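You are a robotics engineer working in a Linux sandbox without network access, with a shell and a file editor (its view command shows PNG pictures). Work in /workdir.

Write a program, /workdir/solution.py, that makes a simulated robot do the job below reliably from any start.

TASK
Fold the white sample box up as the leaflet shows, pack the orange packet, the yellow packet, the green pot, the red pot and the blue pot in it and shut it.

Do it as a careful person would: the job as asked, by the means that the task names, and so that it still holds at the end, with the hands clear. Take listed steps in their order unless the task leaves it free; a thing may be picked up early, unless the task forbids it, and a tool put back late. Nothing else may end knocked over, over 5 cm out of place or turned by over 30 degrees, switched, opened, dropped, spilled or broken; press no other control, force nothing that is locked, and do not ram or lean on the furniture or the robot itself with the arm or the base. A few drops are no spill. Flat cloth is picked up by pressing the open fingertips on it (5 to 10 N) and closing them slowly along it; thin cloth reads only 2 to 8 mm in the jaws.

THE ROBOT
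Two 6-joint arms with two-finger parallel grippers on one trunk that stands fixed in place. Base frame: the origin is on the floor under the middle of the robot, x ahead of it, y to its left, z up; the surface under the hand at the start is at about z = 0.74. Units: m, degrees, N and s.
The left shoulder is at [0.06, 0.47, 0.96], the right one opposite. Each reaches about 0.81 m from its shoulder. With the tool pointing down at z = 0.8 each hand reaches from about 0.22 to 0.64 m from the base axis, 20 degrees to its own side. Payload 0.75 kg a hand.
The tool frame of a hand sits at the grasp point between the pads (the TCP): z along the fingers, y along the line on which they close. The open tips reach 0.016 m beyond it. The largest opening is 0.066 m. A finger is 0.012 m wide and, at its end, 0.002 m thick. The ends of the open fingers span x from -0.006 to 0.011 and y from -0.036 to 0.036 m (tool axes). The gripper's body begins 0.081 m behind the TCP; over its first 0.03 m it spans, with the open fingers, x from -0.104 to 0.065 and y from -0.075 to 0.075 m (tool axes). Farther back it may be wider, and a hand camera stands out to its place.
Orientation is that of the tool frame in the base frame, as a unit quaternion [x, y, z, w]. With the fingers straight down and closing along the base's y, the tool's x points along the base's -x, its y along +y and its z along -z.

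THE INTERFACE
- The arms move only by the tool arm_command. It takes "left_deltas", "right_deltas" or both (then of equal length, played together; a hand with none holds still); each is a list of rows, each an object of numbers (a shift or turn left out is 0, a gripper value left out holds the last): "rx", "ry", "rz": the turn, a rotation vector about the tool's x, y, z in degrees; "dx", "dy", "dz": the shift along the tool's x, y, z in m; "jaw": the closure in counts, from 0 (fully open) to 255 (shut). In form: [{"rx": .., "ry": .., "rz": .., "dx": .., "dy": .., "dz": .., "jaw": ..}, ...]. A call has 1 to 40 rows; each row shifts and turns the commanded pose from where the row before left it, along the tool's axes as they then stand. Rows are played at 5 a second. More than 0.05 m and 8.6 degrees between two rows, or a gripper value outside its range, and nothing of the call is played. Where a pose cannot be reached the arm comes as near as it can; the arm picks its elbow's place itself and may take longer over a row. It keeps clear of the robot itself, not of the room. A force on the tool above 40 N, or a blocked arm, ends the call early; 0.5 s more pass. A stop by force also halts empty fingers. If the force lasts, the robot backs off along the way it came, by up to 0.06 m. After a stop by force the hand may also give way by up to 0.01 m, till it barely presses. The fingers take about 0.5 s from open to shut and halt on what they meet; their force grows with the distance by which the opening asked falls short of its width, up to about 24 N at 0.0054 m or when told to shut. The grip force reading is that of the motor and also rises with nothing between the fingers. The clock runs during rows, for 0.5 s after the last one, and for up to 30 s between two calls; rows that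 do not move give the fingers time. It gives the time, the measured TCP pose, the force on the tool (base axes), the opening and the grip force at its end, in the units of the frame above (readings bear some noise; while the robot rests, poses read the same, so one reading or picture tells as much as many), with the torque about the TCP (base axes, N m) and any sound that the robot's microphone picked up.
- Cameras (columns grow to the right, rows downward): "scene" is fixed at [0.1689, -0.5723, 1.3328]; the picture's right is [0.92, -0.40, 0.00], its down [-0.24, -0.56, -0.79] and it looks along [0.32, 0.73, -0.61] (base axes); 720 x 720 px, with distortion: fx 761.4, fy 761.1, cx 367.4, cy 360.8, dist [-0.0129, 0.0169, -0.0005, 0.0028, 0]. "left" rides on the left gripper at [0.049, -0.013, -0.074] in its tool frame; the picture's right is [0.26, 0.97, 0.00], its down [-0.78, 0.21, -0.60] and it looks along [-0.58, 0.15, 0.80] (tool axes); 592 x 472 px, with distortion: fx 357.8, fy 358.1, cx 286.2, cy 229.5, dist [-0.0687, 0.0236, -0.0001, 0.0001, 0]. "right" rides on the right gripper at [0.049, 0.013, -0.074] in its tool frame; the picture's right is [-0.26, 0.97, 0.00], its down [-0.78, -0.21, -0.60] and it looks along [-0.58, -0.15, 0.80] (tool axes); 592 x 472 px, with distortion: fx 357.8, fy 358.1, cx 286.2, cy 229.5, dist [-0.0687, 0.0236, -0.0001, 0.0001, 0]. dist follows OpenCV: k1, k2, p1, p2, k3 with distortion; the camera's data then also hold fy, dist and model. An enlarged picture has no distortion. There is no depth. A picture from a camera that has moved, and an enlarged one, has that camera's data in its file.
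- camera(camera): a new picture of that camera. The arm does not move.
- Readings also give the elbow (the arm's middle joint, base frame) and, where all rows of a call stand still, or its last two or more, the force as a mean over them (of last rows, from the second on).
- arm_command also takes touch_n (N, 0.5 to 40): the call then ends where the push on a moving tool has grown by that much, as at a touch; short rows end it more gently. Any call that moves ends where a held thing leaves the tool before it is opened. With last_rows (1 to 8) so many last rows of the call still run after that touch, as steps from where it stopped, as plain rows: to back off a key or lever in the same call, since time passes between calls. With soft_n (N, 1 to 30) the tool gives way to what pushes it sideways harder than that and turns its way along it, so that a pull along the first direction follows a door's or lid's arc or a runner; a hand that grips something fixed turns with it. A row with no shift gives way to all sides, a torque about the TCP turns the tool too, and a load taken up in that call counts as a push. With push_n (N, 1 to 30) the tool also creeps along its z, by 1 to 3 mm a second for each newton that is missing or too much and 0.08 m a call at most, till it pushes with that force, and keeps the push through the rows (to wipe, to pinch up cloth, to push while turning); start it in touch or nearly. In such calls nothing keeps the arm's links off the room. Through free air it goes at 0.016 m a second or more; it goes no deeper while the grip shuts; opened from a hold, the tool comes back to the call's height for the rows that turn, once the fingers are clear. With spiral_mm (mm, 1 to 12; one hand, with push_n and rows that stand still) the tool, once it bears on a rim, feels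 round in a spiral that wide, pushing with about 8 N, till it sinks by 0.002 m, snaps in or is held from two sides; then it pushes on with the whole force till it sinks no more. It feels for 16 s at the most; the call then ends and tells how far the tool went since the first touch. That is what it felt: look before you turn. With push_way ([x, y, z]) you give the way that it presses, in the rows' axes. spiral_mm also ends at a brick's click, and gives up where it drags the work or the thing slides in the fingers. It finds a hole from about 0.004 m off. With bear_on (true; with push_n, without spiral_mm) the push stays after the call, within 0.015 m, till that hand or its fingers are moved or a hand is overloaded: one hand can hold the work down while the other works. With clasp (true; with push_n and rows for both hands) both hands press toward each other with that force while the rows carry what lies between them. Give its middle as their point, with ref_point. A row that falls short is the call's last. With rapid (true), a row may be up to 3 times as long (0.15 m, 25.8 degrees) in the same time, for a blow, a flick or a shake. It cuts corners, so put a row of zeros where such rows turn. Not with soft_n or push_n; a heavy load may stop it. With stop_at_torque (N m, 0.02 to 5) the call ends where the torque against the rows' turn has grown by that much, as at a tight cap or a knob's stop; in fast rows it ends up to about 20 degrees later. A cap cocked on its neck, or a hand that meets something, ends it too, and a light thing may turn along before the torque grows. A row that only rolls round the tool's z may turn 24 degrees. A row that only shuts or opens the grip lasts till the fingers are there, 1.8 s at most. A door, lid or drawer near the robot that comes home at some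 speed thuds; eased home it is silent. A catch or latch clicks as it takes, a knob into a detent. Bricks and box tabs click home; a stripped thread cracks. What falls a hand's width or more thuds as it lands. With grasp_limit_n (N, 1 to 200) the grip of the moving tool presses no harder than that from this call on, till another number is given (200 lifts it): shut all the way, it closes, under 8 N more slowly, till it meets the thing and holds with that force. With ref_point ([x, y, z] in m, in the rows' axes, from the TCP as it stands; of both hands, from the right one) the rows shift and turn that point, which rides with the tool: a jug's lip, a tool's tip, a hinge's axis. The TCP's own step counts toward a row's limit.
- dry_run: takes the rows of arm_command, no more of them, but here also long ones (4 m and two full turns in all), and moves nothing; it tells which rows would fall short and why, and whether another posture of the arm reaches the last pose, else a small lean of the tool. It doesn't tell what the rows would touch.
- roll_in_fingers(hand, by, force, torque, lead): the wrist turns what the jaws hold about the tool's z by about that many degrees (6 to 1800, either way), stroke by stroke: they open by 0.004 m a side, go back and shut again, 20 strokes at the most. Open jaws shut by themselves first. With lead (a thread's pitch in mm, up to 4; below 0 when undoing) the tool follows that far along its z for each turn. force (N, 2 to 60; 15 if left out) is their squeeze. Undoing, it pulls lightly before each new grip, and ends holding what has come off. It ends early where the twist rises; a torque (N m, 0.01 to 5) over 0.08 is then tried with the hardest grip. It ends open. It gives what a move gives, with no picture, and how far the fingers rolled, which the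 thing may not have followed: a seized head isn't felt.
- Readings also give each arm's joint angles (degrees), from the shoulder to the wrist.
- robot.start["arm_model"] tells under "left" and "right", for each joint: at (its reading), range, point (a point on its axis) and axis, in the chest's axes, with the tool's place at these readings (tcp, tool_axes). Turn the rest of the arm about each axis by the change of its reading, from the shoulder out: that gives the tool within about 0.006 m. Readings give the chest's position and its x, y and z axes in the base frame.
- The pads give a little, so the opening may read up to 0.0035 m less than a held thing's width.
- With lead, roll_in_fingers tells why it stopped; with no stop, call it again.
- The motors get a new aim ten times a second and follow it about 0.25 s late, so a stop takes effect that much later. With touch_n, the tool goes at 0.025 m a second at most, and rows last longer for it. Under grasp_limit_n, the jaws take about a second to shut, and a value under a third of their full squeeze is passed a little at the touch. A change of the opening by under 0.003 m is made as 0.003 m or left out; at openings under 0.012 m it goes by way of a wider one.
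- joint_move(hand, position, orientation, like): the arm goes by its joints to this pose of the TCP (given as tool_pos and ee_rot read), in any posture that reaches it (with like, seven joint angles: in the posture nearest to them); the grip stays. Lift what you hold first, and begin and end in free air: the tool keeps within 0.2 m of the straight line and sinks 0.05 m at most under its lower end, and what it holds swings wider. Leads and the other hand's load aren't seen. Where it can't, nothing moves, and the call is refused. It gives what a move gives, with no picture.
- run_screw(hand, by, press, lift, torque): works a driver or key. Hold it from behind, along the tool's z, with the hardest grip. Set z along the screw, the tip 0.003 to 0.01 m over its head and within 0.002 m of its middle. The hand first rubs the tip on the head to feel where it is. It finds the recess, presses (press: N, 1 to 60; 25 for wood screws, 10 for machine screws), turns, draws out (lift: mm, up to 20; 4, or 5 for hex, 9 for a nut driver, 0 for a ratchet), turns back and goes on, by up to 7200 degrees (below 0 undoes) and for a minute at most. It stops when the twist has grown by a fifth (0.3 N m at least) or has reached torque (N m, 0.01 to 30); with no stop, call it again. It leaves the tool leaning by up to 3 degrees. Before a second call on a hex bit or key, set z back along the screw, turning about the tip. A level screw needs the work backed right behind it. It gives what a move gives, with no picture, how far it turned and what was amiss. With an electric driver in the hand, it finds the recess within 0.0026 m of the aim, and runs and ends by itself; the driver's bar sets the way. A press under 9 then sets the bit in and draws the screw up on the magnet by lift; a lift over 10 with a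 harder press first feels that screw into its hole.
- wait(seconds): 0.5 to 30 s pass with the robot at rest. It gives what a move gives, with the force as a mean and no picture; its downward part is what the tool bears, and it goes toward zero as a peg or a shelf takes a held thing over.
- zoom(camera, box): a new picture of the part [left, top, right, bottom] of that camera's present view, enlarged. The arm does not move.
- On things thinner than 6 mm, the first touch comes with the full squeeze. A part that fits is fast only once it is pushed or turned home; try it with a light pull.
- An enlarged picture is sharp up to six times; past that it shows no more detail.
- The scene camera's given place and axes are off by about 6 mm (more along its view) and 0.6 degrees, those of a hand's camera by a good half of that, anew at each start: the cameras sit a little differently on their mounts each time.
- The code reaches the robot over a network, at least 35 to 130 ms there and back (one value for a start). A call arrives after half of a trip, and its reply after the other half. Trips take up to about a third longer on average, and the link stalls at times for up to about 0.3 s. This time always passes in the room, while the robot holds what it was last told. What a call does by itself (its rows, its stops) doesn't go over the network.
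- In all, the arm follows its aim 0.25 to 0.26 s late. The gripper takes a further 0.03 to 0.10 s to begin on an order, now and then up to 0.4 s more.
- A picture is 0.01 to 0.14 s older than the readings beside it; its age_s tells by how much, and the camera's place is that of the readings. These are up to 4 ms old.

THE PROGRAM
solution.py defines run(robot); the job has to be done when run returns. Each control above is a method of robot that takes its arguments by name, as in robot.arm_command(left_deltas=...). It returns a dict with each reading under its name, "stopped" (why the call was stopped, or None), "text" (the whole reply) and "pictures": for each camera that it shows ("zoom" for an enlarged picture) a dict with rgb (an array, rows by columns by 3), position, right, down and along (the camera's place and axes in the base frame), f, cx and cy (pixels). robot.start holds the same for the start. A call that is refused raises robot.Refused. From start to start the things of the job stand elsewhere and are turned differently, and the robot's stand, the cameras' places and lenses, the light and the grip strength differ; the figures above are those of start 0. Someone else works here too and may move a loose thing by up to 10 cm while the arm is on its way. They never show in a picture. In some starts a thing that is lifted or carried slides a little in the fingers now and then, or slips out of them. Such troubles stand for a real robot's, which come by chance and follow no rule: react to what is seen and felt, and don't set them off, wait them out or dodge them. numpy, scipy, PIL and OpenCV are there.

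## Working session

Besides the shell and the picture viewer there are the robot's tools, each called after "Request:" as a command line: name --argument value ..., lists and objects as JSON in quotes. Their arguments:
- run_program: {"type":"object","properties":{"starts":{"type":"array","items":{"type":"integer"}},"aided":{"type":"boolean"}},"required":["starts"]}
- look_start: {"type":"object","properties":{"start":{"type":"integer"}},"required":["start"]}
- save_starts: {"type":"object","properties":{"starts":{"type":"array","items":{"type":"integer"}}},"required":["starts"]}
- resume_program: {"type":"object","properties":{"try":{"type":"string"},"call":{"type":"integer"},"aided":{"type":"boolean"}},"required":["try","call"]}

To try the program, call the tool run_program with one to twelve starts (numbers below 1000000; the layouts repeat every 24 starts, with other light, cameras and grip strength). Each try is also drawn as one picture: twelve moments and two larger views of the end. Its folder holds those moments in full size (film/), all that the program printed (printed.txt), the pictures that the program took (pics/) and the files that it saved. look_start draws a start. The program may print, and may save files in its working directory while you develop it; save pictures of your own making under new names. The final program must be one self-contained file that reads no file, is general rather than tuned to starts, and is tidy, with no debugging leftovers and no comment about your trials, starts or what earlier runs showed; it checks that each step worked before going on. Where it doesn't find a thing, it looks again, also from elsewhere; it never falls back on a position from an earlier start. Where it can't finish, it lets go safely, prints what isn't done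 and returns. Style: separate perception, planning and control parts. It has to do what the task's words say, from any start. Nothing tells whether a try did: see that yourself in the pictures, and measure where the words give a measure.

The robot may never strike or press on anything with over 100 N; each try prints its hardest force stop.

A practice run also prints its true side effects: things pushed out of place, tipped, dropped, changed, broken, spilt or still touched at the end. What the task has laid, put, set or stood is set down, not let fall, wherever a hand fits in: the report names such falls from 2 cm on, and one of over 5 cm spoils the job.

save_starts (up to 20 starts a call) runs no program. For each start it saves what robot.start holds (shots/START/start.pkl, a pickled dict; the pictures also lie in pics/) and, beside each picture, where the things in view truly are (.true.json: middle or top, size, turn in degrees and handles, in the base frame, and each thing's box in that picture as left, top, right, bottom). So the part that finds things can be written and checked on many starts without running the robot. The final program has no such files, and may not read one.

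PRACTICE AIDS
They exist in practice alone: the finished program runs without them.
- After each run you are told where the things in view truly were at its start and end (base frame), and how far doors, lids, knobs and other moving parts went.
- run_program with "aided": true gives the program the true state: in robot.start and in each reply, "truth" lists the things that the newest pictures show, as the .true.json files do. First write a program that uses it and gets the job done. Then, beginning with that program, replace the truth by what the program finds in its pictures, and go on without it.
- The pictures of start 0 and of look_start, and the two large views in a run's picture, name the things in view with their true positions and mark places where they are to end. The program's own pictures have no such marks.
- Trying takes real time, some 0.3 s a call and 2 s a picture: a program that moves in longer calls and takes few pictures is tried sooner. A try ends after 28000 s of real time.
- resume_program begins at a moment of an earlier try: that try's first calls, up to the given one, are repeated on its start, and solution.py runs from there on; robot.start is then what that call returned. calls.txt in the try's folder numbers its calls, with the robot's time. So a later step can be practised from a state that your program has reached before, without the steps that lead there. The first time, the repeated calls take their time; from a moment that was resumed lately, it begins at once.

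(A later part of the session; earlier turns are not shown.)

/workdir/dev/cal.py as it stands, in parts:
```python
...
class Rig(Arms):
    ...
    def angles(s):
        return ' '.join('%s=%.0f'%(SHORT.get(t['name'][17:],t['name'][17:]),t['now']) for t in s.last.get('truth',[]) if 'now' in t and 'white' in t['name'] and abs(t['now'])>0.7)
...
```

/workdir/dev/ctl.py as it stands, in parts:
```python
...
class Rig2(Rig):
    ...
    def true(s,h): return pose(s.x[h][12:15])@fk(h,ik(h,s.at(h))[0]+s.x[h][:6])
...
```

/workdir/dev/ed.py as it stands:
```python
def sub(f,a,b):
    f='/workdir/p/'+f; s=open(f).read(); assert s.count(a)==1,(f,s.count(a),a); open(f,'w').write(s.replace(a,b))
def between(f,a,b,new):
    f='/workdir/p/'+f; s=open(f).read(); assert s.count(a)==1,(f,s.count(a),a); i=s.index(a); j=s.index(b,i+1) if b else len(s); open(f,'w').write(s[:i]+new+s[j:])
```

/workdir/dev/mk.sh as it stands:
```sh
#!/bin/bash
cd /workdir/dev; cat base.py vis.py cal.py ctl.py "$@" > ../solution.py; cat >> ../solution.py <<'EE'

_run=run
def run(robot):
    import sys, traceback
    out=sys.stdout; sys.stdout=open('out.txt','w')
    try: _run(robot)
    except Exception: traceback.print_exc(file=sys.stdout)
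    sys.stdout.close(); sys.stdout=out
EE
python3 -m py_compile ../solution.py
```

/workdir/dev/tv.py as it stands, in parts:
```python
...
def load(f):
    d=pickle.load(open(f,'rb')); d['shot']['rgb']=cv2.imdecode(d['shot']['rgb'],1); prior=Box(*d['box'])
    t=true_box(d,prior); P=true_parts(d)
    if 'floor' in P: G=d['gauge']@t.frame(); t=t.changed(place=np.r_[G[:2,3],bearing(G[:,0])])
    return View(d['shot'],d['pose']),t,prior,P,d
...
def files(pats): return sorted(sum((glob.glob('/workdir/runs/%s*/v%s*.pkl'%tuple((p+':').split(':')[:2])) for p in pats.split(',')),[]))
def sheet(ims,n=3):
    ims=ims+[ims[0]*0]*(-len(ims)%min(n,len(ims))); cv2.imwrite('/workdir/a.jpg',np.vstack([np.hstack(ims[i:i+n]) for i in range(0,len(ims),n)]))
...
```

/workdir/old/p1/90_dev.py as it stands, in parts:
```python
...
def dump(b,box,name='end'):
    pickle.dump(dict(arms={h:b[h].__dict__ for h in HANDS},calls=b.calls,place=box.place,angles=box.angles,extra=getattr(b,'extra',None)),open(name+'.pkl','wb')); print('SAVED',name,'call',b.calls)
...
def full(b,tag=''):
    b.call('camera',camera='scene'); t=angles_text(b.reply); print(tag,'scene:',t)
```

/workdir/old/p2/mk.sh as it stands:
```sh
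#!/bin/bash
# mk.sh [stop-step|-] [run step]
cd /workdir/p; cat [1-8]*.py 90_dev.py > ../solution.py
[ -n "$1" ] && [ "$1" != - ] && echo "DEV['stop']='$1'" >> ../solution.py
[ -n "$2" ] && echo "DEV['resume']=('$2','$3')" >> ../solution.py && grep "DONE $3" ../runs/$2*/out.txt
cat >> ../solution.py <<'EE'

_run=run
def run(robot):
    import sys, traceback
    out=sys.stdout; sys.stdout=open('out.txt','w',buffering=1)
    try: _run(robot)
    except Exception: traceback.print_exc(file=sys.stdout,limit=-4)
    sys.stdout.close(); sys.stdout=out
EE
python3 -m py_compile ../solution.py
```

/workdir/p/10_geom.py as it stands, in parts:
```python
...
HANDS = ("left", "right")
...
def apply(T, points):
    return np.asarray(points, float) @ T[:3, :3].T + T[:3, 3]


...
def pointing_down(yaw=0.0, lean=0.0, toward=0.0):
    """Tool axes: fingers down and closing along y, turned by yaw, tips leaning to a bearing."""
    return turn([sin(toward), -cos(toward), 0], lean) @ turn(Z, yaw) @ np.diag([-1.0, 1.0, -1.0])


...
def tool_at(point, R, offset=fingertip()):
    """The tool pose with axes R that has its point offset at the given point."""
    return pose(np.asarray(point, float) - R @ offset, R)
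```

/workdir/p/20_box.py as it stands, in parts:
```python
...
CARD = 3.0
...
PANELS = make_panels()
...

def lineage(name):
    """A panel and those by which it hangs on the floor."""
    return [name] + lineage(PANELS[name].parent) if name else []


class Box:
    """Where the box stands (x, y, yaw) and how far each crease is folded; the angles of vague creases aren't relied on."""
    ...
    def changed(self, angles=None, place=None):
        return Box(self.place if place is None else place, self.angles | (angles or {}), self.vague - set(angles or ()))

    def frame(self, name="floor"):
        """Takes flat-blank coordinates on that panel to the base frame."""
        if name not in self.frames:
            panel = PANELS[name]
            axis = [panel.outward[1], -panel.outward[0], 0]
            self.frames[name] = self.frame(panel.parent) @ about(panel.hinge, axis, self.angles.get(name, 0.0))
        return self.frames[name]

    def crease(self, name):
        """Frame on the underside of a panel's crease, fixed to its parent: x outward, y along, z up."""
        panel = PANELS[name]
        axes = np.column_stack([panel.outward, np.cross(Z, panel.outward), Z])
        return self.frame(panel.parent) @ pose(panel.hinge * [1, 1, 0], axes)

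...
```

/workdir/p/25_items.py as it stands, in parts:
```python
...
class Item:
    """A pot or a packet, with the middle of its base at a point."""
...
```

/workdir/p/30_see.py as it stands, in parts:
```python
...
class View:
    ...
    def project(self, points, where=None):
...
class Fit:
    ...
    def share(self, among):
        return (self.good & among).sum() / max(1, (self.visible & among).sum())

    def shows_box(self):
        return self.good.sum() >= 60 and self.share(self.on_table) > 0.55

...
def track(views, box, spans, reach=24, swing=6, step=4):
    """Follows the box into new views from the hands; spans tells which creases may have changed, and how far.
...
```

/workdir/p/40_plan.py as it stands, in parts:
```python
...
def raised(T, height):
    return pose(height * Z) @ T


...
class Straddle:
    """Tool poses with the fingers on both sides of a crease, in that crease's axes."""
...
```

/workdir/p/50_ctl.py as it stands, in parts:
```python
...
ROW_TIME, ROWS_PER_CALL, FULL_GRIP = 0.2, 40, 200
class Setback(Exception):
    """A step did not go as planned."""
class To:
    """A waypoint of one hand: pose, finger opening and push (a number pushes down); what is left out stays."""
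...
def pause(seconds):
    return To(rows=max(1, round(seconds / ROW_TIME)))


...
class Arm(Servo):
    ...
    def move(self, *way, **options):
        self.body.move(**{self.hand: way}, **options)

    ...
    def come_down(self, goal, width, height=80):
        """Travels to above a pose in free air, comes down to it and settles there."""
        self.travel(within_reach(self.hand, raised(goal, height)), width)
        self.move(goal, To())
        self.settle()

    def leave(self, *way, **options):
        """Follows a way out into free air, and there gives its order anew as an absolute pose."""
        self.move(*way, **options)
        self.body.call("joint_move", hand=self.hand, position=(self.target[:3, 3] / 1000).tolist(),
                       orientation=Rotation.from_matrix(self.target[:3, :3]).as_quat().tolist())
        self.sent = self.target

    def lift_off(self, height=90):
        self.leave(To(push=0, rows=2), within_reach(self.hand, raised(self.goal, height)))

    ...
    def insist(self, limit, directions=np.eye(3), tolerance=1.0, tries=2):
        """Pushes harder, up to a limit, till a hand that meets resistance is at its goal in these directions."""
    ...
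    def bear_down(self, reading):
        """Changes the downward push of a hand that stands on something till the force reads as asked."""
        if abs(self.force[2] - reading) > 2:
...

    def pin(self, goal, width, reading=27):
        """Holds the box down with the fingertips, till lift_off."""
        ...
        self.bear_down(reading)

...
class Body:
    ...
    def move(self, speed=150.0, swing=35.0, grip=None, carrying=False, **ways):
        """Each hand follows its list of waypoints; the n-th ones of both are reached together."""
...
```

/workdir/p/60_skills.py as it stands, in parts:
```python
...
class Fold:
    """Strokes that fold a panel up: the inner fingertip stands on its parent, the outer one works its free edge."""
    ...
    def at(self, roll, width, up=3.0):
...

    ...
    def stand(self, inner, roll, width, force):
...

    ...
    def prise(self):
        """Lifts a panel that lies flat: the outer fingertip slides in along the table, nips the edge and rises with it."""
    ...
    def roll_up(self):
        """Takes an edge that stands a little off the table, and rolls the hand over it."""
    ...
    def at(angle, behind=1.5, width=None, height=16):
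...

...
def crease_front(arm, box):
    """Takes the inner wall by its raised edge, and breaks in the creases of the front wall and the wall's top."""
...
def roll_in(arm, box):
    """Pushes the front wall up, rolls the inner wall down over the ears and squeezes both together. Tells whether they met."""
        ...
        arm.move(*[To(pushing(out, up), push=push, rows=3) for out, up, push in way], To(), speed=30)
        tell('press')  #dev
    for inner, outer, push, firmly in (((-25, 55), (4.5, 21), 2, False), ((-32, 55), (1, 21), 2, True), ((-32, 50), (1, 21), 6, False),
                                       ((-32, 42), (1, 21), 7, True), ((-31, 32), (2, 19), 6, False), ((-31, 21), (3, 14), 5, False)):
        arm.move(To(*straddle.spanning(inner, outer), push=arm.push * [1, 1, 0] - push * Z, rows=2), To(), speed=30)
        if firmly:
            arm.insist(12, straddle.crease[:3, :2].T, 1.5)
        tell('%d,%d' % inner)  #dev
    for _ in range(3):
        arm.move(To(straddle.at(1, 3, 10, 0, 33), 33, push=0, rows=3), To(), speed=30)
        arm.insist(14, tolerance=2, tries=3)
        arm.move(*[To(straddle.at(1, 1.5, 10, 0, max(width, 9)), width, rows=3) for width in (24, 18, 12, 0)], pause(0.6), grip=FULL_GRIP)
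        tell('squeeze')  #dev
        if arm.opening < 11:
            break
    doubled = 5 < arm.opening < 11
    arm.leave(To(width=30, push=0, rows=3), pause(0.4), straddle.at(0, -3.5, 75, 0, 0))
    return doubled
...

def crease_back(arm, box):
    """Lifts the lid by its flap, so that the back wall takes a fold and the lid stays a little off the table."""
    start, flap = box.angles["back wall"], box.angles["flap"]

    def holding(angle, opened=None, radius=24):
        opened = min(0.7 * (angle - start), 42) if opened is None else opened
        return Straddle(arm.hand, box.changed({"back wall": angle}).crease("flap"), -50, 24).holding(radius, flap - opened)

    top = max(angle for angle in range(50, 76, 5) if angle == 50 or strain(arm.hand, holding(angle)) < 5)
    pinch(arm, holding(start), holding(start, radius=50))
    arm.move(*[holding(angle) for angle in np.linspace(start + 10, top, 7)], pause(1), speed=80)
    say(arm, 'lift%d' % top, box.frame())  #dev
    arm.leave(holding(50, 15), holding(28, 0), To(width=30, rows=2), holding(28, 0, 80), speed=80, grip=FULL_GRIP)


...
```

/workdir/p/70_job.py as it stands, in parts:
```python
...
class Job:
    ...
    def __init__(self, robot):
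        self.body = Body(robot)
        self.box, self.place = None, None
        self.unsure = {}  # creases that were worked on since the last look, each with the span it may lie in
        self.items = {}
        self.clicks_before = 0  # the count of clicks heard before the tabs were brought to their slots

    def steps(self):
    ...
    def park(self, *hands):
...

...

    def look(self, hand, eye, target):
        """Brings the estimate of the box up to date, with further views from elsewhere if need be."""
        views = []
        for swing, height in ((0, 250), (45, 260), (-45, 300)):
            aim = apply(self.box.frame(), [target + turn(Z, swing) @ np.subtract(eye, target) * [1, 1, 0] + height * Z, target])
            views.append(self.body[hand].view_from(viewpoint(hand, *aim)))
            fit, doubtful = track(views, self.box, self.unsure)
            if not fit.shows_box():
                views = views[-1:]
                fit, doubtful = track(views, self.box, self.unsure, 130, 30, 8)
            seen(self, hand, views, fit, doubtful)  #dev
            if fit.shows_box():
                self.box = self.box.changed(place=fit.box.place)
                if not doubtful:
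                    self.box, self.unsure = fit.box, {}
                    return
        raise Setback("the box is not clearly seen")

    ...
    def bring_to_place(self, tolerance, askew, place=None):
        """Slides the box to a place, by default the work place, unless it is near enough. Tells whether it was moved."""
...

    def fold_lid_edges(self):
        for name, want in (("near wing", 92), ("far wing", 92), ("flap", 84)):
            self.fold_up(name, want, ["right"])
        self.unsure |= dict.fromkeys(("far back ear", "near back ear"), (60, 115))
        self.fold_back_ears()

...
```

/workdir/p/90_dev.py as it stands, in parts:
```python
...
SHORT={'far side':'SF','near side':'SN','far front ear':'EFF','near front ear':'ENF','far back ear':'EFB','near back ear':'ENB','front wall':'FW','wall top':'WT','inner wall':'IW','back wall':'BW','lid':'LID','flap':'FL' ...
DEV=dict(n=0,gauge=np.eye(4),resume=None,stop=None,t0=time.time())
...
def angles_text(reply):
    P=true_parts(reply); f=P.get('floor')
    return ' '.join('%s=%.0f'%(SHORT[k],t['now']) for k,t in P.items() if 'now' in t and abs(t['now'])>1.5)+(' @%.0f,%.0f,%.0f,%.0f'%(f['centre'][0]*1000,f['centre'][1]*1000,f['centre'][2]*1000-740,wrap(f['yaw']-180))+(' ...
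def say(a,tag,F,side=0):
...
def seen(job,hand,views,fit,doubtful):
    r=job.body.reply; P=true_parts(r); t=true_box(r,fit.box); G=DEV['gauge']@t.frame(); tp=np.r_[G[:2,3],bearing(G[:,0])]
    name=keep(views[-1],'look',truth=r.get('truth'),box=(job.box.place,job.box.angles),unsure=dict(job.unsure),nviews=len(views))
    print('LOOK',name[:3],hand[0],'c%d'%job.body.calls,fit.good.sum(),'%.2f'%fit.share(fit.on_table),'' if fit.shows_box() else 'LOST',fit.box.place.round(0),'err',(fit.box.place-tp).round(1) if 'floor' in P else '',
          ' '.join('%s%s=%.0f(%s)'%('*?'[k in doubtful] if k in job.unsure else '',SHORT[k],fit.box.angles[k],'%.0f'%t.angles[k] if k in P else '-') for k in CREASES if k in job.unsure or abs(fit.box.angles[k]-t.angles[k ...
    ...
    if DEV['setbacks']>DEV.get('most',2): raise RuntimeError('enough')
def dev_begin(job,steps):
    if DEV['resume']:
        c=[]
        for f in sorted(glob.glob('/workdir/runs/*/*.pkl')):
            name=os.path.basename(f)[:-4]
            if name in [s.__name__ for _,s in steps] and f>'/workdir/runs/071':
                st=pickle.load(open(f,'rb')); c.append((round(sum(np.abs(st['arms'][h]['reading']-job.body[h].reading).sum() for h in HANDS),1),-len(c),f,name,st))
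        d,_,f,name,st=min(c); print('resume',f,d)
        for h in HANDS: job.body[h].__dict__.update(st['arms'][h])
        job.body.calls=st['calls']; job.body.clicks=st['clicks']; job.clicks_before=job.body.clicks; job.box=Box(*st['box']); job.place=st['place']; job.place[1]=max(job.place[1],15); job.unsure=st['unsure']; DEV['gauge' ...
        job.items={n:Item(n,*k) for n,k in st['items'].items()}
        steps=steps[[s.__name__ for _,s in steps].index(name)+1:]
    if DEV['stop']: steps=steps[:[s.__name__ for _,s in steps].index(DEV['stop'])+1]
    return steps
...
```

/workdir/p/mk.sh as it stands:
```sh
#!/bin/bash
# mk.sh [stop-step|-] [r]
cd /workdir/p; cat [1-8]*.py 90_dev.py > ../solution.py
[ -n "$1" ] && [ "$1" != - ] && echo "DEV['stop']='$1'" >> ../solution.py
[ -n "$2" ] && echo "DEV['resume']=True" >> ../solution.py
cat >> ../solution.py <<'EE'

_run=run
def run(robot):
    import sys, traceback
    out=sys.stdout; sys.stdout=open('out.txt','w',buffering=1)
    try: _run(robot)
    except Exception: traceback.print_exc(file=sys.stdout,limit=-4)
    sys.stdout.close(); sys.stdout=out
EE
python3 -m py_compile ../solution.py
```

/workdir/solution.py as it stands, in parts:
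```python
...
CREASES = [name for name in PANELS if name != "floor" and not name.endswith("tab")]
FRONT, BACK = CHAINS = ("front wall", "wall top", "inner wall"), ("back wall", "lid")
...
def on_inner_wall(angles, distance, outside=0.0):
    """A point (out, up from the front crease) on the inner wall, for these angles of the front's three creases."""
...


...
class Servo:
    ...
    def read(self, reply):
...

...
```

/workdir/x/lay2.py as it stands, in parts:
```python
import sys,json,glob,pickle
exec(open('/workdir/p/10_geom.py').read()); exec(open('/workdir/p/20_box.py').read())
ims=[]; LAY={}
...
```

View /workdir/a.jpg

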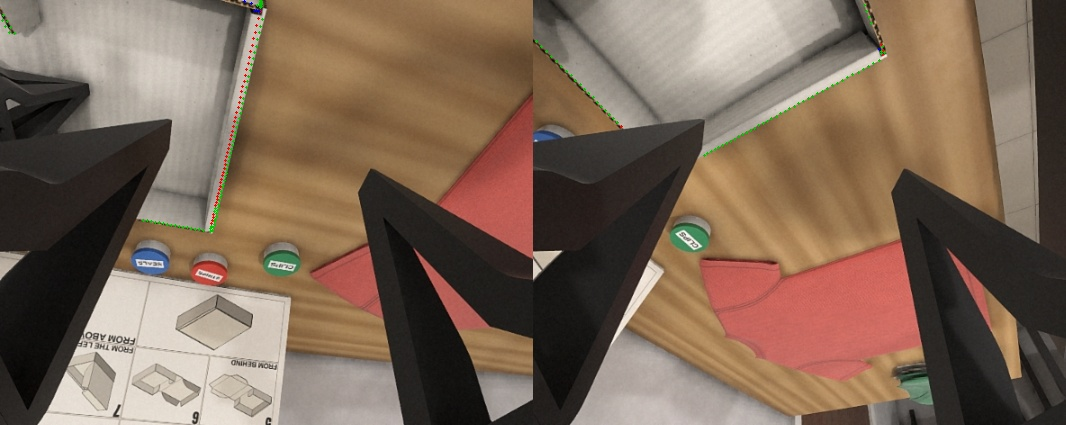

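```bash
cd /workdir; grep -B14 -A8 -i "click" runs/058_start6/out.txt | cut -c1-190 | head -60; echo; grep -B6 -A4 -i "click" runs/050_start6/out.txt | cut -c1-190 | head -40
```

```text
-31,42     l tip [-29.9   0.1  44.8] miss [-1.  0. -3.] F [ 4. -0.  4.] w39.3 g3 WT=92 FW=90 IW=11 ENF=90 EFF=90 SF=90 SN=90 @381,57,1,-2
   TEXT 262 ['stopped in row 3 (left hand): the held thing left the tool; the commanded pose is now the measured one']
   REANCHOR True True
   TEXT 263 ['stopped in row 2 (left hand): the held thing left the tool; the commanded pose is now the measured one']
   REANCHOR True False
-30,32     l tip [-29.4  -1.   35. ] miss [-1.  1. -3.] F [ 3. -1.  8.] w35.1 g3 WT=98 IW=22 FW=90 ENF=90 EFF=90 SF=90 SN=90 @381,57,1,-2
   TEXT 265 ['stopped in row 3 (left hand): the held thing left the tool; the commanded pose is now the measured one']
   REANCHOR True True
-30,21     l tip [-29.5  -0.8  23.3] miss [ 0.  1. -2.] F [4. 1. 7.] w33.3 g4 IW=39 WT=98 FW=90 ENF=90 EFF=90 SF=90 SN=90 @381,57,1,-2
   TEXT 268 ['stopped in row 3 (left hand): the held thing left the tool; the commanded pose is now the measured one']
   REANCHOR True True
low        l tip [-29.3  -2.7  10.3] miss [ 0.  3. -0.] F [-2. -1.  3.] w33.0 g1 IW=51 FW=90 WT=98 EFF=90 ENF=90 SF=90 SN=90 @381,57,1,-2
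squeeze    l tip [-5.  -1.9  9.9] miss [-2.  2.  0.] F [-5. -8. -0.] w8.4 g25 FW=90 IW=109 WT=71 EFF=90 ENF=90 SF=88 SN=88 @381,57,1,-2
away       l tip [-15.5  -4.9  74.8] miss [-3.  5.  0.] F [ 0. -0. -3.] w30.6 g0 WT=78 IW=101 FW=90 EFF=90 ENF=90 SF=89 SN=89 @381,57,1,-2
   TEXT 280 ['heard: click, click']
down       l tip [-3.9  0.2 50.5] miss [-1. -0.  1.] F [ 1.  3. 27.] w9.3 g0 WT=91 IW=89 FW=90 ENF=90 EFF=90 SF=89 SN=89 @381,57,1,-2
away       l tip [-3.6  1.  83.2] miss [-1. -1.  7.] F [-2. -2. -2.] w9.3 g0 WT=91 IW=88 FW=89 ENF=90 EFF=90 SF=89 SN=89 @381,57,1,-2
SAVED front call 286
lean far wing right 0 0
far wing 1
B          r tip [-14.8   0.9   3.6] miss [ 1. -1. -0.] F [11.  3. 25.] w60.3 g0 WF=1 EFB=82 SF=89 EFF=90 @381,58,2,-2
A          r tip [-18.6  -0.    7.6] miss [ 4. -0. -1.] F [ 0. -3. 23.] w62.4 g2 WF=1 EFB=82 SF=89 EFF=90 @379,58,2,-2
  eB 0.63 rB 0.76 eA 1.00 rA -6.08 r0 -2.09

at         l tip [-4.   1.7 52.5] miss [-1. -2.  1.] F [0. 0. 5.] w9.3 g0 WT=77 IW=102 FW=90 ENF=90 EFF=90 SN=89 SF=89 ENB=70 EFB=68 @394,62,1,-1
   TEXT 315 ['heard: click, click']
down       l tip [-4.1  1.6 52.1] miss [-1. -2.  1.] F [-2. -2. 13.] w9.3 g0 WT=80 IW=98 FW=90 ENF=90 EFF=90 SN=89 SF=89 ENB=70 EFB=68 @394,62,1,-1
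down       l tip [-4.   1.6 52. ] miss [-1. -2.  1.] F [ 1.  1. 16.] w9.6 g0 WT=81 IW=98 FW=90 ENF=90 EFF=90 SN=89 SF=89 ENB=70 EFB=68 @394,62,1,-1
down       l tip [-3.9  1.4 51.7] miss [-1. -2.  1.] F [ 1.  1. 19.] w9.6 g0 WT=84 IW=95 FW=89 ENF=90 EFF=90 SN=89 SF=89 ENB=70 EFB=68 @394,62,2,-1
down       l tip [-3.9  1.5 51.3] miss [-1. -2.  2.] F [-2. -1. 22.] w9.6 g0 WT=87 IW=92 FW=89 ENF=90 EFF=90 SN=89 SF=89 ENB=70 EFB=68 @394,62,2,-1
```

```bash
cd /workdir; cat > /tmp/t.py <<'EOF'
import sys; sys.argv=['x']; __name__='m'
exec(open('/workdir/dev/tv.py').read())
for f in files('073_start6:016,073_start6:017,073_start6:018,073_start6:019,072_start6,072_start21'):
    if 'look' not in f: continue
    view,tb,prior,P,d=load(f)
    a=[tb.angles[n] for n in FRONT]
    if sum(a)>200: print(f[14:],a,on_inner_wall(a,50),on_inner_wall(a,47), [ (k,tb.angles[k]) for k in CREASES if 'side' in k or 'front ear' in k and k in P])
view,tb,prior,P,d=load(files('073_start6:018')[0])
for k in ('inner wall','wall top','floor'): print(P.get(k))
EOF
python3 /tmp/t.py; grep -n "def lock\|def front\|'down'" -r old/p1/*.py old/p2/*.py dev/*.py | head; cat runs/058_start6/solution.py | grep -n "'down'" 
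```

```text
072_start21/v077_look.pkl [89.7, 69.8, 108.1] [-8.21  2.02] [-8.09  5.02] [('far side', 89.8), ('near side', 89.2)]
072_start21/v078_look.pkl [89.6, 69.9, 106.8] [-9.26  2.08] [-9.07  5.08] [('far side', 89.5), ('near side', 88.4)]
072_start21/v079_look.pkl [89.5, 70.0, 105.6] [-10.22   2.16] [-9.96  5.15] [('far side', 89.2), ('near side', 88.3)]
072_start6/v035_look.pkl [89.7, 69.8, 107.9] [-8.39  2.03] [-8.25  5.03] [('far side', 88.5), ('far front ear', 89.6), ('near side', 89.0)]
072_start6/v036_look.pkl [89.6, 69.9, 107.1] [-9.    2.07] [-8.82  5.06] [('far side', 88.3), ('far front ear', 89.6), ('near side', 88.6)]
072_start6/v037_look.pkl [89.5, 70.0, 105.8] [-10.05   2.15] [-9.8   5.14] [('far side', 88.3), ('far front ear', 89.6), ('near side', 88.3)]
072_start6/v040_look.pkl [89.6, 76.8, 102.1] [-7.58  1.21] [-7.5   4.21] [('far side', 88.6), ('near side', 88.6), ('near front ear', 89.6)]
072_start6/v041_look.pkl [89.5, 77.7, 101.3] [-7.52  1.12] [-7.44  4.12] [('far side', 88.6), ('near side', 88.6), ('near front ear', 89.6)]
072_start6/v042_look.pkl [89.5, 77.8, 101.2] [-7.52  1.11] [-7.44  4.11] [('far side', 88.6), ('near side', 88.6), ('near front ear', 89.6)]
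073_start6/v016_look.pkl [89.8, 69.7, 108.4] [-8.03  2.01] [-7.92  5.01] [('far side', 89.0), ('near side', 89.2)]
073_start6/v017_look.pkl [89.7, 69.9, 107.3] [-8.83  2.04] [-8.66  5.04] [('far side', 88.4), ('near side', 88.8)]
073_start6/v018_look.pkl [89.7, 69.9, 107.2] [-8.91  2.05] [-8.75  5.04] [('far side', 88.4), ('near side', 88.7)]
073_start6/v019_look.pkl [89.6, 70.1, 106.3] [-9.53  2.08] [-9.32  5.07] [('far side', 88.3), ('near side', 88.3)]
{'name': 'white sample box inner wall', 'centre': [0.382, 0.084, 0.768], 'handles': [[0.382, 0.084, 0.753]], 'moves': 'turns', 'axis': [1.0, 0.02, 0.0], 'pivot': [0.382, 0.086, 0.792], 'now': 107.2, 'shut_open': [90.0, 0.0]}
{'name': 'white sample box wall top', 'centre': [0.382, 0.089, 0.791], 'moves': 'turns', 'axis': [1.0, 0.02, 0.0], 'pivot': [0.382, 0.092, 0.79], 'now': 69.9, 'shut_open': [90.0, 0.0]}
{'name': 'white sample box', 'centre': [0.384, 0.01, 0.741], 'size': [0.203, 0.163, 0.003], 'yaw': -179.0, 'tilt': 0, 'foot_top_z': [0.74, 0.743]}
old/p1/90_dev.py:52:        sc=b.sc; d=apply(box.frame(),at)-1000*np.array(sc['position']); z=d@sc['along']; u=sc['f']*(d@sc['right'])/z+sc['cx']; v=sc['f']*(d@sc['down'])/z+sc['cy']; r=half*sc['f']/z
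old/p2/60_skills.py:177:    say(arm, 'down', straddle.crease)  #dev
old/p2/70_job.py:190:    def lock_front(self):
dev/e3.py:6:        a.go(left=[P(-87,-10,-2.6,66),None],speed=0.05); a.say('down',h); a.look(h)
dev/e9.py:6:        a.go(left=[P(-156,0,-4,-66),Press(0,0,-2),None],speed=0.05); a.say('down',h,(0.004,-.033,0.016)); a.look(h)
dev/util.py:4:    z=d@np.asarray(c['along']); x=d@np.asarray(c['right'])/z; y=d@np.asarray(c['down'])/z
dev/vis.py:14:    u,_,vt=np.linalg.svd(np.column_stack([pic['right'],pic['down'],pic['along']])); return pose(pic['position'],u@vt)
512:        sc=b.sc; d=apply(box.frame(),at)-1000*np.array(sc['position']); z=d@sc['along']; u=sc['f']*(d@sc['right'])/z+sc['cx']; v=sc['f']*(d@sc['down'])/z+sc['cy']; r=half*sc['f']/z
677:    travel(b,h,P(80),10); mv(P(62),To()); b.settle(h); mv(P(53),To(P(51),push=18,rows=6),pause(.4),speed=30); say(b,'down',h,C)
```

```bash
cd /workdir; for r in 072_start6 072_start21; do grep -n -A3 "squeeze" runs/$r/out.txt | cut -c1-170; done; grep -B3 -A3 "squeeze" runs/050_start6/out.txt | cut -c1-170; sed -n 665,680p runs/058_start6/solution.py | cut -c1-260; python3 - <<'EOF'
import json,glob
for f in glob.glob('/workdir/shots/*/*.true.json')[:1]+glob.glob('/workdir/pics/*.true.json')[:1]:
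    print(f); 
    for t in json.load(open(f)): print(t if 'wall' in t['name'] or 'slot' in t['name'] else t['name'])
EOF
```

```text
256:  . squeeze  l tip [-10.8  -0.3   8.5] miss [4. 0. 1.] F [-9. -5.  9.] w8.1 g30 FW=90 IW=109 WT=71 EFF=90 EFB=86 ENF=90 ENB=86 SF=89 @374,-1,1,-3
257-   TEXT 426 ['stops so far: 1, the hardest at 44 N']
258-   TEXT 428 ['stops so far: 1, the hardest at 44 N']
259-   TEXT 429 ['stops so far: 1, the hardest at 44 N']
--
317:  . squeeze  l tip [-17.5   2.3  12.6] miss [10. -3. -3.] F [-16.  -7.  -0.] w8.4 g18 IW=110 FW=90 WT=70 ENF=90 ENB=86 EFF=90 EFB=86 SN=88 @374,2,1,-2
318-   TEXT 477 ['stops so far: 1, the hardest at 44 N']
319-   TEXT 479 ['stops so far: 1, the hardest at 44 N']
320-   TEXT 480 ['stops so far: 1, the hardest at 44 N']
204:  . squeeze  l tip [-7.3  3.6  3.1] miss [ 0. -3.  7.] F [-8. -4. -0.] w8.4 g18 FW=90 IW=109 WT=71 EFF=90 EFB=87 ENF=90 ENB=87 SF=90 @367,-27,1,-1
205-  . down     l tip [-2.6  0.7 52. ] miss [-1. -1. -1.] F [ 2.  1. 27.] w0.0 g17 WT=70 IW=108 FW=90 EFB=87 EFF=90 ENB=87 ENF=90 SF=90 @367,-27,1,-1
206-LOOK 077 l c535 17 0.18 LOST [376. -53.  19.] err [ 11.4 -28.5  18.7] ?FW=77(90) ?WT=53(70) ?IW=75(108) SF=77(90) SN=78(89)
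207-LOOK 078 l c537 106 0.91  [356. -43.   0.] err [ -8.4 -18.1  -0. ] ?FW=66(90) ?WT=40(70) ?IW=52(107) SF=77(90) SN=78(88)
        t=two(box,h,Bp,Ap); t.push=b[h].push*[1,1,0]-f*Z; t.rows=2
        mv(t,To(),speed=30)
        if ins: b.insist(h,12,C[:3,:2].T,tries=2,tolerance=1.5)
        tell('%d,%d'%Bp)
    for k in range(3):
        mv(To(S.at(1,4,10,0,33),33,push=0,rows=3),To(),speed=30); b.insist(h,14,tries=3,tolerance=2); tell('low')
        mv(*[To(S.at(1,1.5,10,0,max(w,9)),w,rows=3) for w in (24,18,12,0)],pause(.6),grip=200); tell('squeeze')
        if b[h].opening<11: break
    mv(To(width=30,push=0,rows=3),pause(.4),S.at(0,-3.5,75,0,0)); tell('away'); b.anchor(h)
def press_top(b,box,h='left'):
    C=box.crease('front wall'); R=box.frame()[:3,:3]@pointing_down(-90,0,0); P=lambda z: tool_at(apply(C,[-5,0,z]),R)
    mv=lambda *way,**k: b.move(left=list(way),**k)
    travel(b,h,P(80),10); mv(P(62),To()); b.settle(h); mv(P(53),To(P(51),push=18,rows=6),pause(.4),speed=30); say(b,'down',h,C)
    mv(To(push=0,rows=2),P(90)); say(b,'away',h,C)
def fold_up(b,hand,box,name,along,want):
    lean=easy(hand,box,name,along); target=want/0.65+11.5
```

```bash
cd /workdir; cat > /tmp/t.py <<'EOF'
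import sys; sys.argv=['x']; __name__='m'
exec(open('/workdir/dev/tv.py').read())
ims=[]
for f in files('073_start6:012,073_start6:014'):
    view,tb,prior,P,d=load(f)
    us=np.arange(20,90,0.1); vs=np.arange(60,95,0.1)
    for m in (1,-1):
        G=np.stack(np.meshgrid(us*m,vs)+(np.full((len(vs),len(us)),3.0),),-1)
        px=view.project(apply(tb.frame(),G)).astype(np.float32)
        im=cv2.remap(view.shot['rgb'][:,:,::-1].copy(),px,None,cv2.INTER_CUBIC)
        for v in (70,74,78,81.5): cv2.line(im,(0,int((v-60)*10)),(30,int((v-60)*10)),(0,0,255))
        ims.append(im)
sheet(ims,2)
EOF
python3 /tmp/t.py
```

```text
(no output)
```

View /workdir/a.jpg

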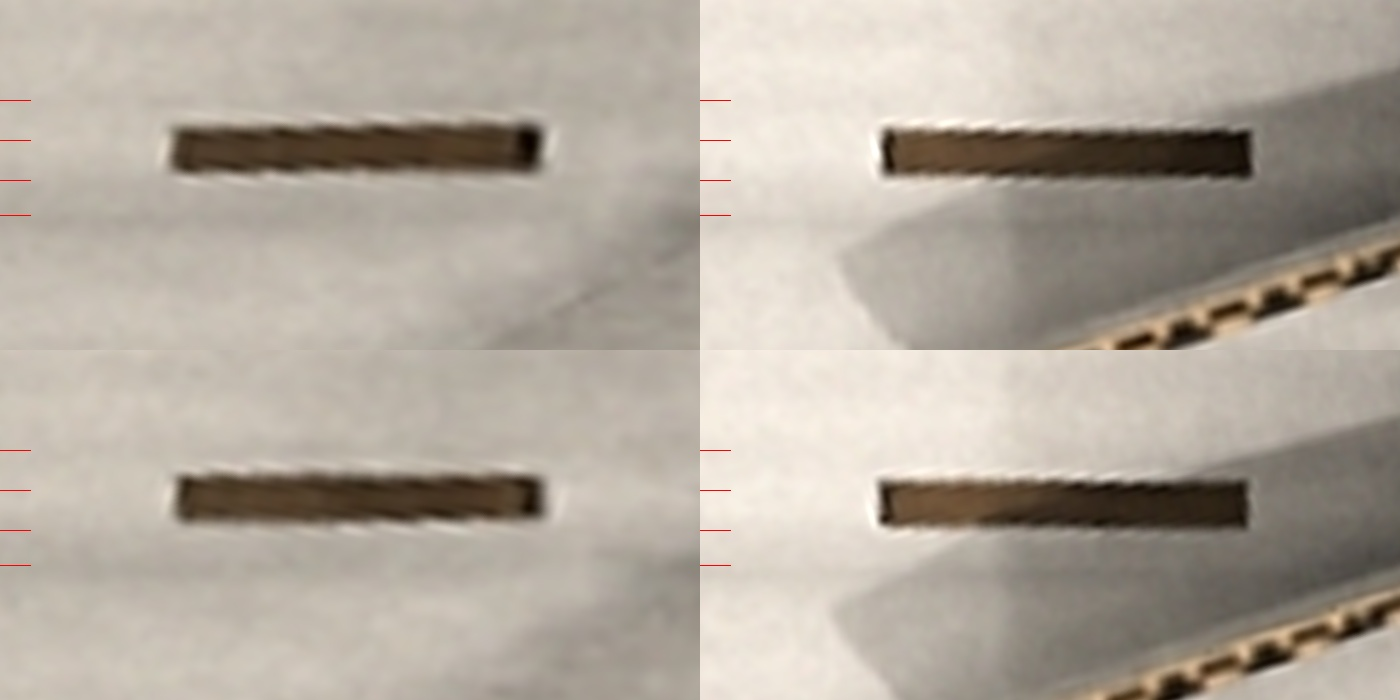

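```bash
cd /workdir; cat > /tmp/t.py <<'EOF'
import sys; sys.argv=['x']; __name__='m'
exec(open('/workdir/dev/tv.py').read())
out=[]
for f in files('073_start6,072_start11'):
    if 'look' not in f: continue
    view,tb,prior,P,d=load(f)
    F,dbt=track([view],prior,d['unsure']); err=F.box.place-tb.place
    out.append('%s %d %.2f sp%s e%s'%(f[14:17]+f[-12:-9],F.good.sum(),F.share(F.on_table),np.sqrt(F.covariance.diagonal()[6:9]).round(1),err.round(1)))
for a,b in zip(out[::2],out[1::2]): print('%-60s%s'%(a,b))
EOF
python3 /tmp/t.py
```

```text
072003 116 0.95 sp[1.3 1.7 0.2] e[-1.5 -2.4  0.2]           072004 122 0.92 sp[1.5 1.8 0.2] e[-1.1 -1.9  0. ]
072005 117 0.91 sp[1.5 1.8 0.2] e[-1.4 -2.8  0.3]           072006 171 0.95 sp[1.2 1.  0.2] e[0.2 0.1 0.2]
072007 112 0.94 sp[1.5 1.9 0.2] e[-1.4 -1.9  0.1]           072008 110 0.92 sp[1.4 1.8 0.2] e[-1.4 -2.3  0.2]
072009 173 0.99 sp[1.1 1.1 0.2] e[ 0.7 -0.3 -0. ]           072010 179 0.98 sp[1.1 1.2 0.2] e[ 0.2 -0.2 -0. ]
072011 179 0.99 sp[1.2 1.2 0.2] e[ 0.4  0.1 -0.1]           072012 172 0.99 sp[1.2 1.3 0.2] e[ 0.3 -0.3  0. ]
072013 195 0.96 sp[1.  1.  0.2] e[0.3 0.3 0. ]              072014 173 0.99 sp[1.1 1.3 0.2] e[ 0.3 -0.3  0. ]
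072015 176 0.95 sp[1.2 1.5 0.2] e[ 0.5 -0.2  0. ]           072016 171 0.94 sp[1.2 1.6 0.2] e[-0. -1.  0.]
072017 157 0.92 sp[1.2 1.7 0.2] e[-0.1 -2.1  0.2]           072018 191 0.84 sp[1.1 0.9 0.2] e[ 0.1 -0.4  0. ]
072019 244 0.84 sp[1.1 0.8 0.2] e[ 0.4 -1.   0. ]           072020 245 0.84 sp[1.1 0.8 0.2] e[-0.1 -0.8  0.1]
073001 144 0.90 sp[1.1 1.3 0.2] e[ 0.3  0.6 -0.2]           073002 147 0.92 sp[1.2 1.4 0.2] e[ 0.3  1.3 -0.3]
073003 180 0.82 sp[1.1 0.8 0.2] e[-0.3 -0.1 -0.1]           073004 172 0.79 sp[1.1 0.9 0.2] e[ 0.4 -0.6 -0.2]
073005 208 0.82 sp[1.1 0.9 0.2] e[ 0.  -0.3 -0.1]           073006 237 0.87 sp[1.1 0.8 0.2] e[ 0.4 -0.4 -0.2]
073007 240 0.87 sp[1.1 0.8 0.2] e[ 0.7 -0.3 -0.1]           073008 253 0.90 sp[1.  0.9 0.2] e[-0.3  0.1 -0.2]
073009 276 0.96 sp[1.  0.8 0.2] e[ 0.4  0.3 -0.2]           073010 325 0.96 sp[1.  0.8 0.2] e[-0.   0.2 -0.1]
073011 293 0.96 sp[1.  0.8 0.2] e[ 0.2  0.2 -0.1]           073012 157 0.85 sp[1.1 1.1 0.2] e[-0.8 -0.2 -0.2]
073013 158 0.97 sp[1.1 1.1 0.2] e[-0.7 -0.5 -0.2]           073014 165 0.98 sp[1.  1.1 0.2] e[-0.5 -0.5 -0.3]
073015 141 0.81 sp[1.1 1.1 0.3] e[ 0.6  0.8 -0.8]           073016 87 0.60 sp[1.3 1.2 0.2] e[1.  0.3 0.6]
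073017 81 0.55 sp[1.6 1.4 0.2] e[1.5 1.2 0. ]               073018 71 0.64 sp[1.3 1.3 0.4] e[-0.4  6.9  0.5]
073019 74 0.62 sp[1.4 1.1 0.2] e[ 1.4  6.  -0.2]            073020 85 0.65 sp[1.2 1.1 0.2] e[ 2.8 33.5 -0.3]
073021 19 0.23 sp[1.9 1.5 0.9] e[ 3.7 35.4 -3.4]            073022 43 0.40 sp[1.3 1.5 0.6] e[ 3.2 46.   3.8]
073023 53 0.24 sp[1.2 2.4 0.4] e[-6.8 36.6  0.4]            073024 19 0.25 sp[2.  1.2 0.5] e[ 4.2 36.1 -2.9]
073025 43 0.41 sp[1.3 1.4 0.6] e[ 3.4 46.2  3.7]            073026 65 0.18 sp[1.3 1.5 0.3] e[-3.3 39.2  0.1]
```

```bash
cd /workdir/p; cat > /tmp/e.py <<'EOF'
exec(open('/workdir/dev/ed.py').read())
between('60_skills.py','''    for _ in range(3):
        arm.move(To(straddle.at(1, 3, 10, 0, 33)''','''def crease_back''','''    return seat_tabs(arm, box)


def seat_tabs(arm, box):
    """Squeezes the front wall and the inner wall together, and draws the tabs down into their slots. Tells whether the walls met."""
    straddle = Straddle(arm.hand, box.crease("front wall"))
    for _ in range(3):
        arm.move(To(straddle.at(1, 3, 10, 0, 33), 33, push=0, rows=3), To(), speed=30)
        arm.insist(14, tolerance=2, tries=3)
        arm.move(*[To(straddle.at(1, 1.5, up, 0, max(width, 9)), width, rows=3) for up, width in ((11, 24), (14, 18), (18, 12))],
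                 To(straddle.at(1, 1.5, 22, 0, 9), 0, push=0, rows=4), pause(0.6), grip=FULL_GRIP)
        say(arm, 'squeeze', straddle.crease)  #dev
        if arm.opening < 11:
            break
    doubled = 5 < arm.opening < 11
    if doubled:
        arm.move(To(straddle.at(1, 1.5, 10, 0, 9), push=6, rows=6), To(), grip=10)
        say(arm, 'slide', straddle.crease)  #dev
        arm.bear_down(24)
        say(arm, 'slide', straddle.crease)  #dev
    arm.leave(To(width=30, rows=3), To(push=0, rows=2), straddle.at(0, -3.5, 75, 0, 0), grip=FULL_GRIP)
    say(arm, 'away', straddle.crease)  #dev
    return doubled


def press_tabs_home(arm, box):
    """Presses on the top of the doubled wall."""
    goal = box.frame() @ tool_at([0, PANELS["front wall"].hinge[1] - 5, 51], pointing_down(-90), np.array([2.5, 0, 16]))
    arm.come_down(raised(goal, 12), 10, 18)
    arm.move(raised(goal, 3), To(goal, push=12, rows=4), To(), speed=30)
    for reading in (24, 30):
        arm.bear_down(reading)
        say(arm, 'down', box.frame())  #dev
    arm.lift_off(30)


''')
between('70_job.py','''    def lock_front''','''    def fold_lid_edges''','''    def look_at_front(self):
        """Sees how the front's three creases stand. Tells whether the wall stands doubled."""
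        watch = (0, 190, 0), (0, 90, 20)
        if sum(self.box.angles[name] for name in FRONT) > 255:
            try:
                self.look("left", *watch, least=2)
                return True
            except Setback:
                self.unsure |= {"front wall": (25, 70), "wall top": (45, 75), "inner wall": (0, 75)}
        self.look("left", *watch, least=1 + (len(self.unsure) > 1))
        return False

    def lock_front(self):
        """Raises the front wall, rolls the inner wall down and presses its tabs home, till both have clicked."""
        arm, holder = self.body["left"], self.body["right"]
        self.park("right")
        for _ in range(12):
            if self.body.clicks >= 2:
                self.box, self.unsure = self.box.changed(LOCKED), {}
                return
            doubled = self.look_at_front()
            angles = [self.box.angles[name] for name in FRONT]
            if angles[0] < 25 and not holder.push.any() and self.bring_to_place(10, 6):
                continue
            edge = on_inner_wall(angles, PANELS["inner wall"].depth)
            if angles[0] < 20 and edge[1] < 15:
                fold = Fold(arm, Straddle("left", self.box.crease("wall top")), PANELS["wall top"].depth, 8 * (edge[1] > 3.5))
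                self.unsure |= {"wall top": (-2.5, 50)}
                fold.roll_up() if fold.angle else fold.prise()
                continue
            if not doubled and not holder.push.any():
                holder.pin(self.box.frame() @ tool_at([0, -45, CARD], pointing_down(0, 40, 90)), 0)
                say(holder, 'pin', self.box.frame())  #dev
            if angles[0] < 25:
                self.unsure |= {"front wall": (0, 60), "wall top": (10, 70)}
                crease_front(arm, self.box)
                continue
            before, self.box = self.box, self.box.changed(LOCKED | {"wall top": 74, "inner wall": 105})
            if doubled:
                arm.come_down(Straddle("left", before.crease("front wall")).at(1, 8, 30, 0, 33), 33, 50)
            doubled = seat_tabs(arm, before) if doubled else roll_in(arm, before)
            if doubled and self.body.clicks < 2:
                press_tabs_home(arm, before)
            if holder.push.any():
                holder.lift_off()
            self.park("right")
        raise Setback("the front wall does not lock")

''')
sub('70_job.py','''    def look(self, hand, eye, target):''','''    def look(self, hand, eye, target, least=1):''')
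sub('70_job.py','''        views = []
        for swing''','''        dev_mark(self)  #dev
        views = []
        for swing''')
sub('70_job.py','''                if not doubtful:''','''                if not doubtful and len(views) >= least:''')
sub('70_job.py','''        self.clicks_before = 0  # the count of clicks heard before the tabs were brought to their slots
''','')
sub('20_box.py','''

def lineage''','''LOCKED = {name: 89.5 for name in CREASES if name in FRONT or name.endswith(("side", "front ear"))}


def lineage''')
sub('30_see.py','''        return self.good.sum() >= 60 and self.share(self.on_table) > 0.55''','''        return self.good.sum() >= 60 and self.share(self.on_table) > 0.68''')
between('90_dev.py','def dev_begin','zzzz' ,'') if 0 else None
s=open('/workdir/p/90_dev.py').read(); i=s.index('def dev_begin')
s=s[:i]+'''def dev_state(job):
    b=job.body
    return dict(arms={h:{k:v for k,v in b[h].__dict__.items() if k!='body'} for h in HANDS},calls=b.calls,clicks=b.clicks,box=(job.box.place,job.box.angles),place=job.place,unsure=job.unsure,gauge=DEV['gauge'],items={n:(i.point,i.yaw) for n,i in job.items.items()})
def dev_mark(job):
    DEV['mark']=job.body.calls; pickle.dump(dev_state(job),open('m%d.%s.pkl'%(job.body.calls,DEV['last']),'wb'))
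def dev_begin(job,steps):
    names=[s.__name__ for _,s in steps]; DEV['last']='none'
    if DEV['resume']:
        c=[]
        for f in sorted(glob.glob('/workdir/runs/*/*.pkl')):
            name=os.path.basename(f).split('.')[-2]
            if name in names and f>'/workdir/runs/071':
                st=pickle.load(open(f,'rb')); c.append((round(sum(np.abs(st['arms'][h]['reading']-job.body[h].reading).sum() for h in HANDS),1),-len(c),f,name,st))
        d,_,f,name,st=min(c); print('resume',f,d); DEV['last']=name
        for h in HANDS: job.body[h].__dict__.update(st['arms'][h])
        job.body.calls=st['calls']; job.body.clicks=st['clicks']; job.box=Box(*st['box']); job.place=st['place']; job.place[1]=max(job.place[1],15); job.unsure=st['unsure']; DEV['gauge']=st['gauge']
        job.items={n:Item(n,*k) for n,k in st['items'].items()}
        steps=steps[names.index(name)+1:]
    if DEV['stop']: steps=steps[:[s.__name__ for _,s in steps].index(DEV['stop'])+1]
    return steps
def dev_step(job,step):
    b=job.body; DEV['last']=step.__name__
    pickle.dump(dev_state(job),open(step.__name__+'.pkl','wb'))
    print('== DONE',step.__name__,'call',b.calls,'t %.0f real %.0f'%(b.reply.get('t',0),time.time()-DEV['t0']))
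'''
s=s.replace("'c%d'%job.body.calls","'m%d'%DEV['mark']")
s=s.replace("""    return ' '.join('%s=%.0f'%(SHORT[k],t['now'])""","""    tab=' tab%s'%on_inner_wall([P[k]['now'] for k in FRONT],50).round(1) if all(k in P for k in FRONT) and P['inner wall']['now']>60 and P['wall top']['now']<88 else ''
    return tab+' '.join('%s=%.0f'%(SHORT[k],t['now'])""")
open('/workdir/p/90_dev.py','w').write(s)
EOF
python3 /tmp/e.py; cat ../dev/ed.py; ./mk.sh - r; grep -n "shows_box" *.py
```

```text
def sub(f,a,b):
    f='/workdir/p/'+f; s=open(f).read(); assert s.count(a)==1,(f,s.count(a),a); open(f,'w').write(s.replace(a,b))
def between(f,a,b,new):
    f='/workdir/p/'+f; s=open(f).read(); assert s.count(a)==1,(f,s.count(a),a); i=s.index(a); j=s.index(b,i+1) if b else len(s); open(f,'w').write(s[:i]+new+s[j:])
30_see.py:216:    def shows_box(self):
70_job.py:37:                if Sighting(hand, arm.joints, arm.mount, view, found).fit.shows_box():
70_job.py:46:                if sighting.fit.shows_box() and sighting.fit.share(sighting.fit.on_table) > 0.75:
70_job.py:67:            if not fit.shows_box():
70_job.py:71:            if fit.shows_box():
90_dev.py:43:    print('LOOK',name[:3],hand[0],'m%d'%DEV['mark'],fit.good.sum(),'%.2f'%fit.share(fit.on_table),'' if fit.shows_box() else 'LOST',fit.box.place.round(0),'err',(fit.box.place-tp).round(1) if 'floor' in P else '',
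```

```bash
cd /workdir/p; cat > /tmp/e.py <<'EOF'
exec(open('/workdir/dev/ed.py').read())
sub('70_job.py','''                self.unsure |= {"front wall": (25, 70), "wall top": (45, 75), "inner wall": (0, 75)}
''','''                self.box = self.box.changed({name: 82 if name.endswith("side") else 74 for name in LOCKED})
                self.unsure |= {"front wall": (25, 70), "wall top": (45, 75), "inner wall": (0, 75)}
''')
EOF
python3 /tmp/e.py; ./mk.sh - r
```

```text
(no output)
```

Request:
resume_program --try "073_start6" --call 332 --aided true

```text
start 6: the program ran to its end; ended at 1447 s after 495 calls; force stops 1, the hardest at 45 N; side effects: none; picture: runs/074_start6/film.png
truly, at the start (base frame, m): white sample box middle [0.389, 0.011, 0.741], turned -177.0 degrees; orange packet middle [0.598, -0.048, 0.75], turned -99.0 degrees; white sample box inside top [0.389, 0.01, 0.743], turned -177.0 degrees; yellow packet middle [0.607, -0.196, 0.75], turned -97.0 degrees; green pot middle [0.554, 0.194, 0.75], turned -89.0 degrees; red pot middle [0.6, 0.108, 0.75], turned -102.0 degrees; blue pot middle [0.596, 0.031, 0.75], turned -80.0 degrees; white sample box wall top middle [0.382, 0.144, 0.741], turned to -0.0 degrees (shut 90.0, open 0.0); white sample box inner wall middle [0.38, 0.171, 0.741], turned to 0.0 degrees (shut 90.0, open 0.0); white sample box front wall middle [0.383, 0.117, 0.741], turned to -0.0 degrees (shut 90.0, open 0.0); white sample box right front ear middle [0.258, 0.112, 0.741], turned to -0.0 degrees (shut 90.0, open 0.0); white sample box back wall middle [0.395, -0.094, 0.741], turned to -0.0 degrees (shut 90.0, open 0.0); white sample box right back ear middle [0.27, -0.101, 0.741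], turned to 0.0 degrees (shut 90.0, open 0.0); white sample box lid middle [0.401, -0.195, 0.741], turned to 0.0 degrees (shut 90.0, open 0.0); white sample box right lid wing middle [0.286, -0.204, 0.741], turned to 0.0 degrees (shut 90.0, open 0.0); white sample box right side middle [0.264, 0.004, 0.741], turned to 0.0 degrees (shut 90.0, open 0.0)
truly, at the end (base frame, m): white sample box middle [0.382, 0.018, 0.742], turned -180.0 degrees; orange packet middle [0.598, -0.048, 0.75], turned -99.0 degrees; white sample box inside top [0.382, 0.016, 0.743], turned -180.0 degrees; yellow packet middle [0.607, -0.196, 0.75], turned -97.0 degrees; green pot middle [0.554, 0.194, 0.75], turned -89.0 degrees; red pot middle [0.6, 0.108, 0.75], turned -102.0 degrees; blue pot middle [0.596, 0.031, 0.75], turned -80.0 degrees; white sample box right lid wing middle [0.287, -0.192, 0.76], turned to 91.6 degrees (shut 90.0, open 0.0); white sample box lid middle [0.383, -0.189, 0.741], turned to 0.0 degrees (shut 90.0, open 0.0); white sample box lid flap middle [0.383, -0.285, 0.742], turned to 0.1 degrees (shut 90.0, open 0.0); white sample box right back ear middle [0.308, -0.061, 0.766], turned to 89.5 degrees (shut 90.0, open 0.0); white sample box back wall middle [0.383, -0.088, 0.742], turned to -0.0 degrees (shut 90.0, open 0.0); white sample box left lid wing middle [0.499, -0.191, 0.742], turned to 0.1 degrees (shut 90.0, open 0.0); white sample box left back ear middle [0.457, -0.061, 0.766], turned to 88.5 degrees (shut 90.0, open 0.0); white sample box right side middle [0.281, 0.017, 0.766], turned to 89.2 degrees (shut 90.0, open 0.0); upright grey clip middle [0.425, -0.41, 0.753], turned -90.0 degrees
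truly, parts that move: white sample box wall top turns from 90 (shut) to 0 (open) degrees: -0 at the start, -0 to 102.3 on the way, 90.8 at the end; white sample box inner wall turns from 90 (shut) to 0 (open) degrees: 0 at the start, -1.1 to 109.9 on the way, 88.4 at the end; white sample box front wall turns from 90 (shut) to 0 (open) degrees: -0 at the start, -0.1 to 89.9 on the way, 89.4 at the end; white sample box right front ear turns from 90 (shut) to 0 (open) degrees: -0 at the start, -0 to 124.4 on the way, 89.6 at the end; white sample box back wall turns from 90 (shut) to 0 (open) degrees: -0 at the start, -1.4 to 2.7 on the way, -0 at the end; white sample box right back ear turns from 90 (shut) to 0 (open) degrees: 0 at the start, 0 to 150 on the way, 89.5 at the end; white sample box lid turns from 90 (shut) to 0 (open) degrees: 0 at the start, 0 to 0.2 on the way, 0 at the end; white sample box right lid wing turns from 90 (shut) to 0 (open) degrees: 0 at the start, 0 to 156.2 on the way, 91.6 at the end
```

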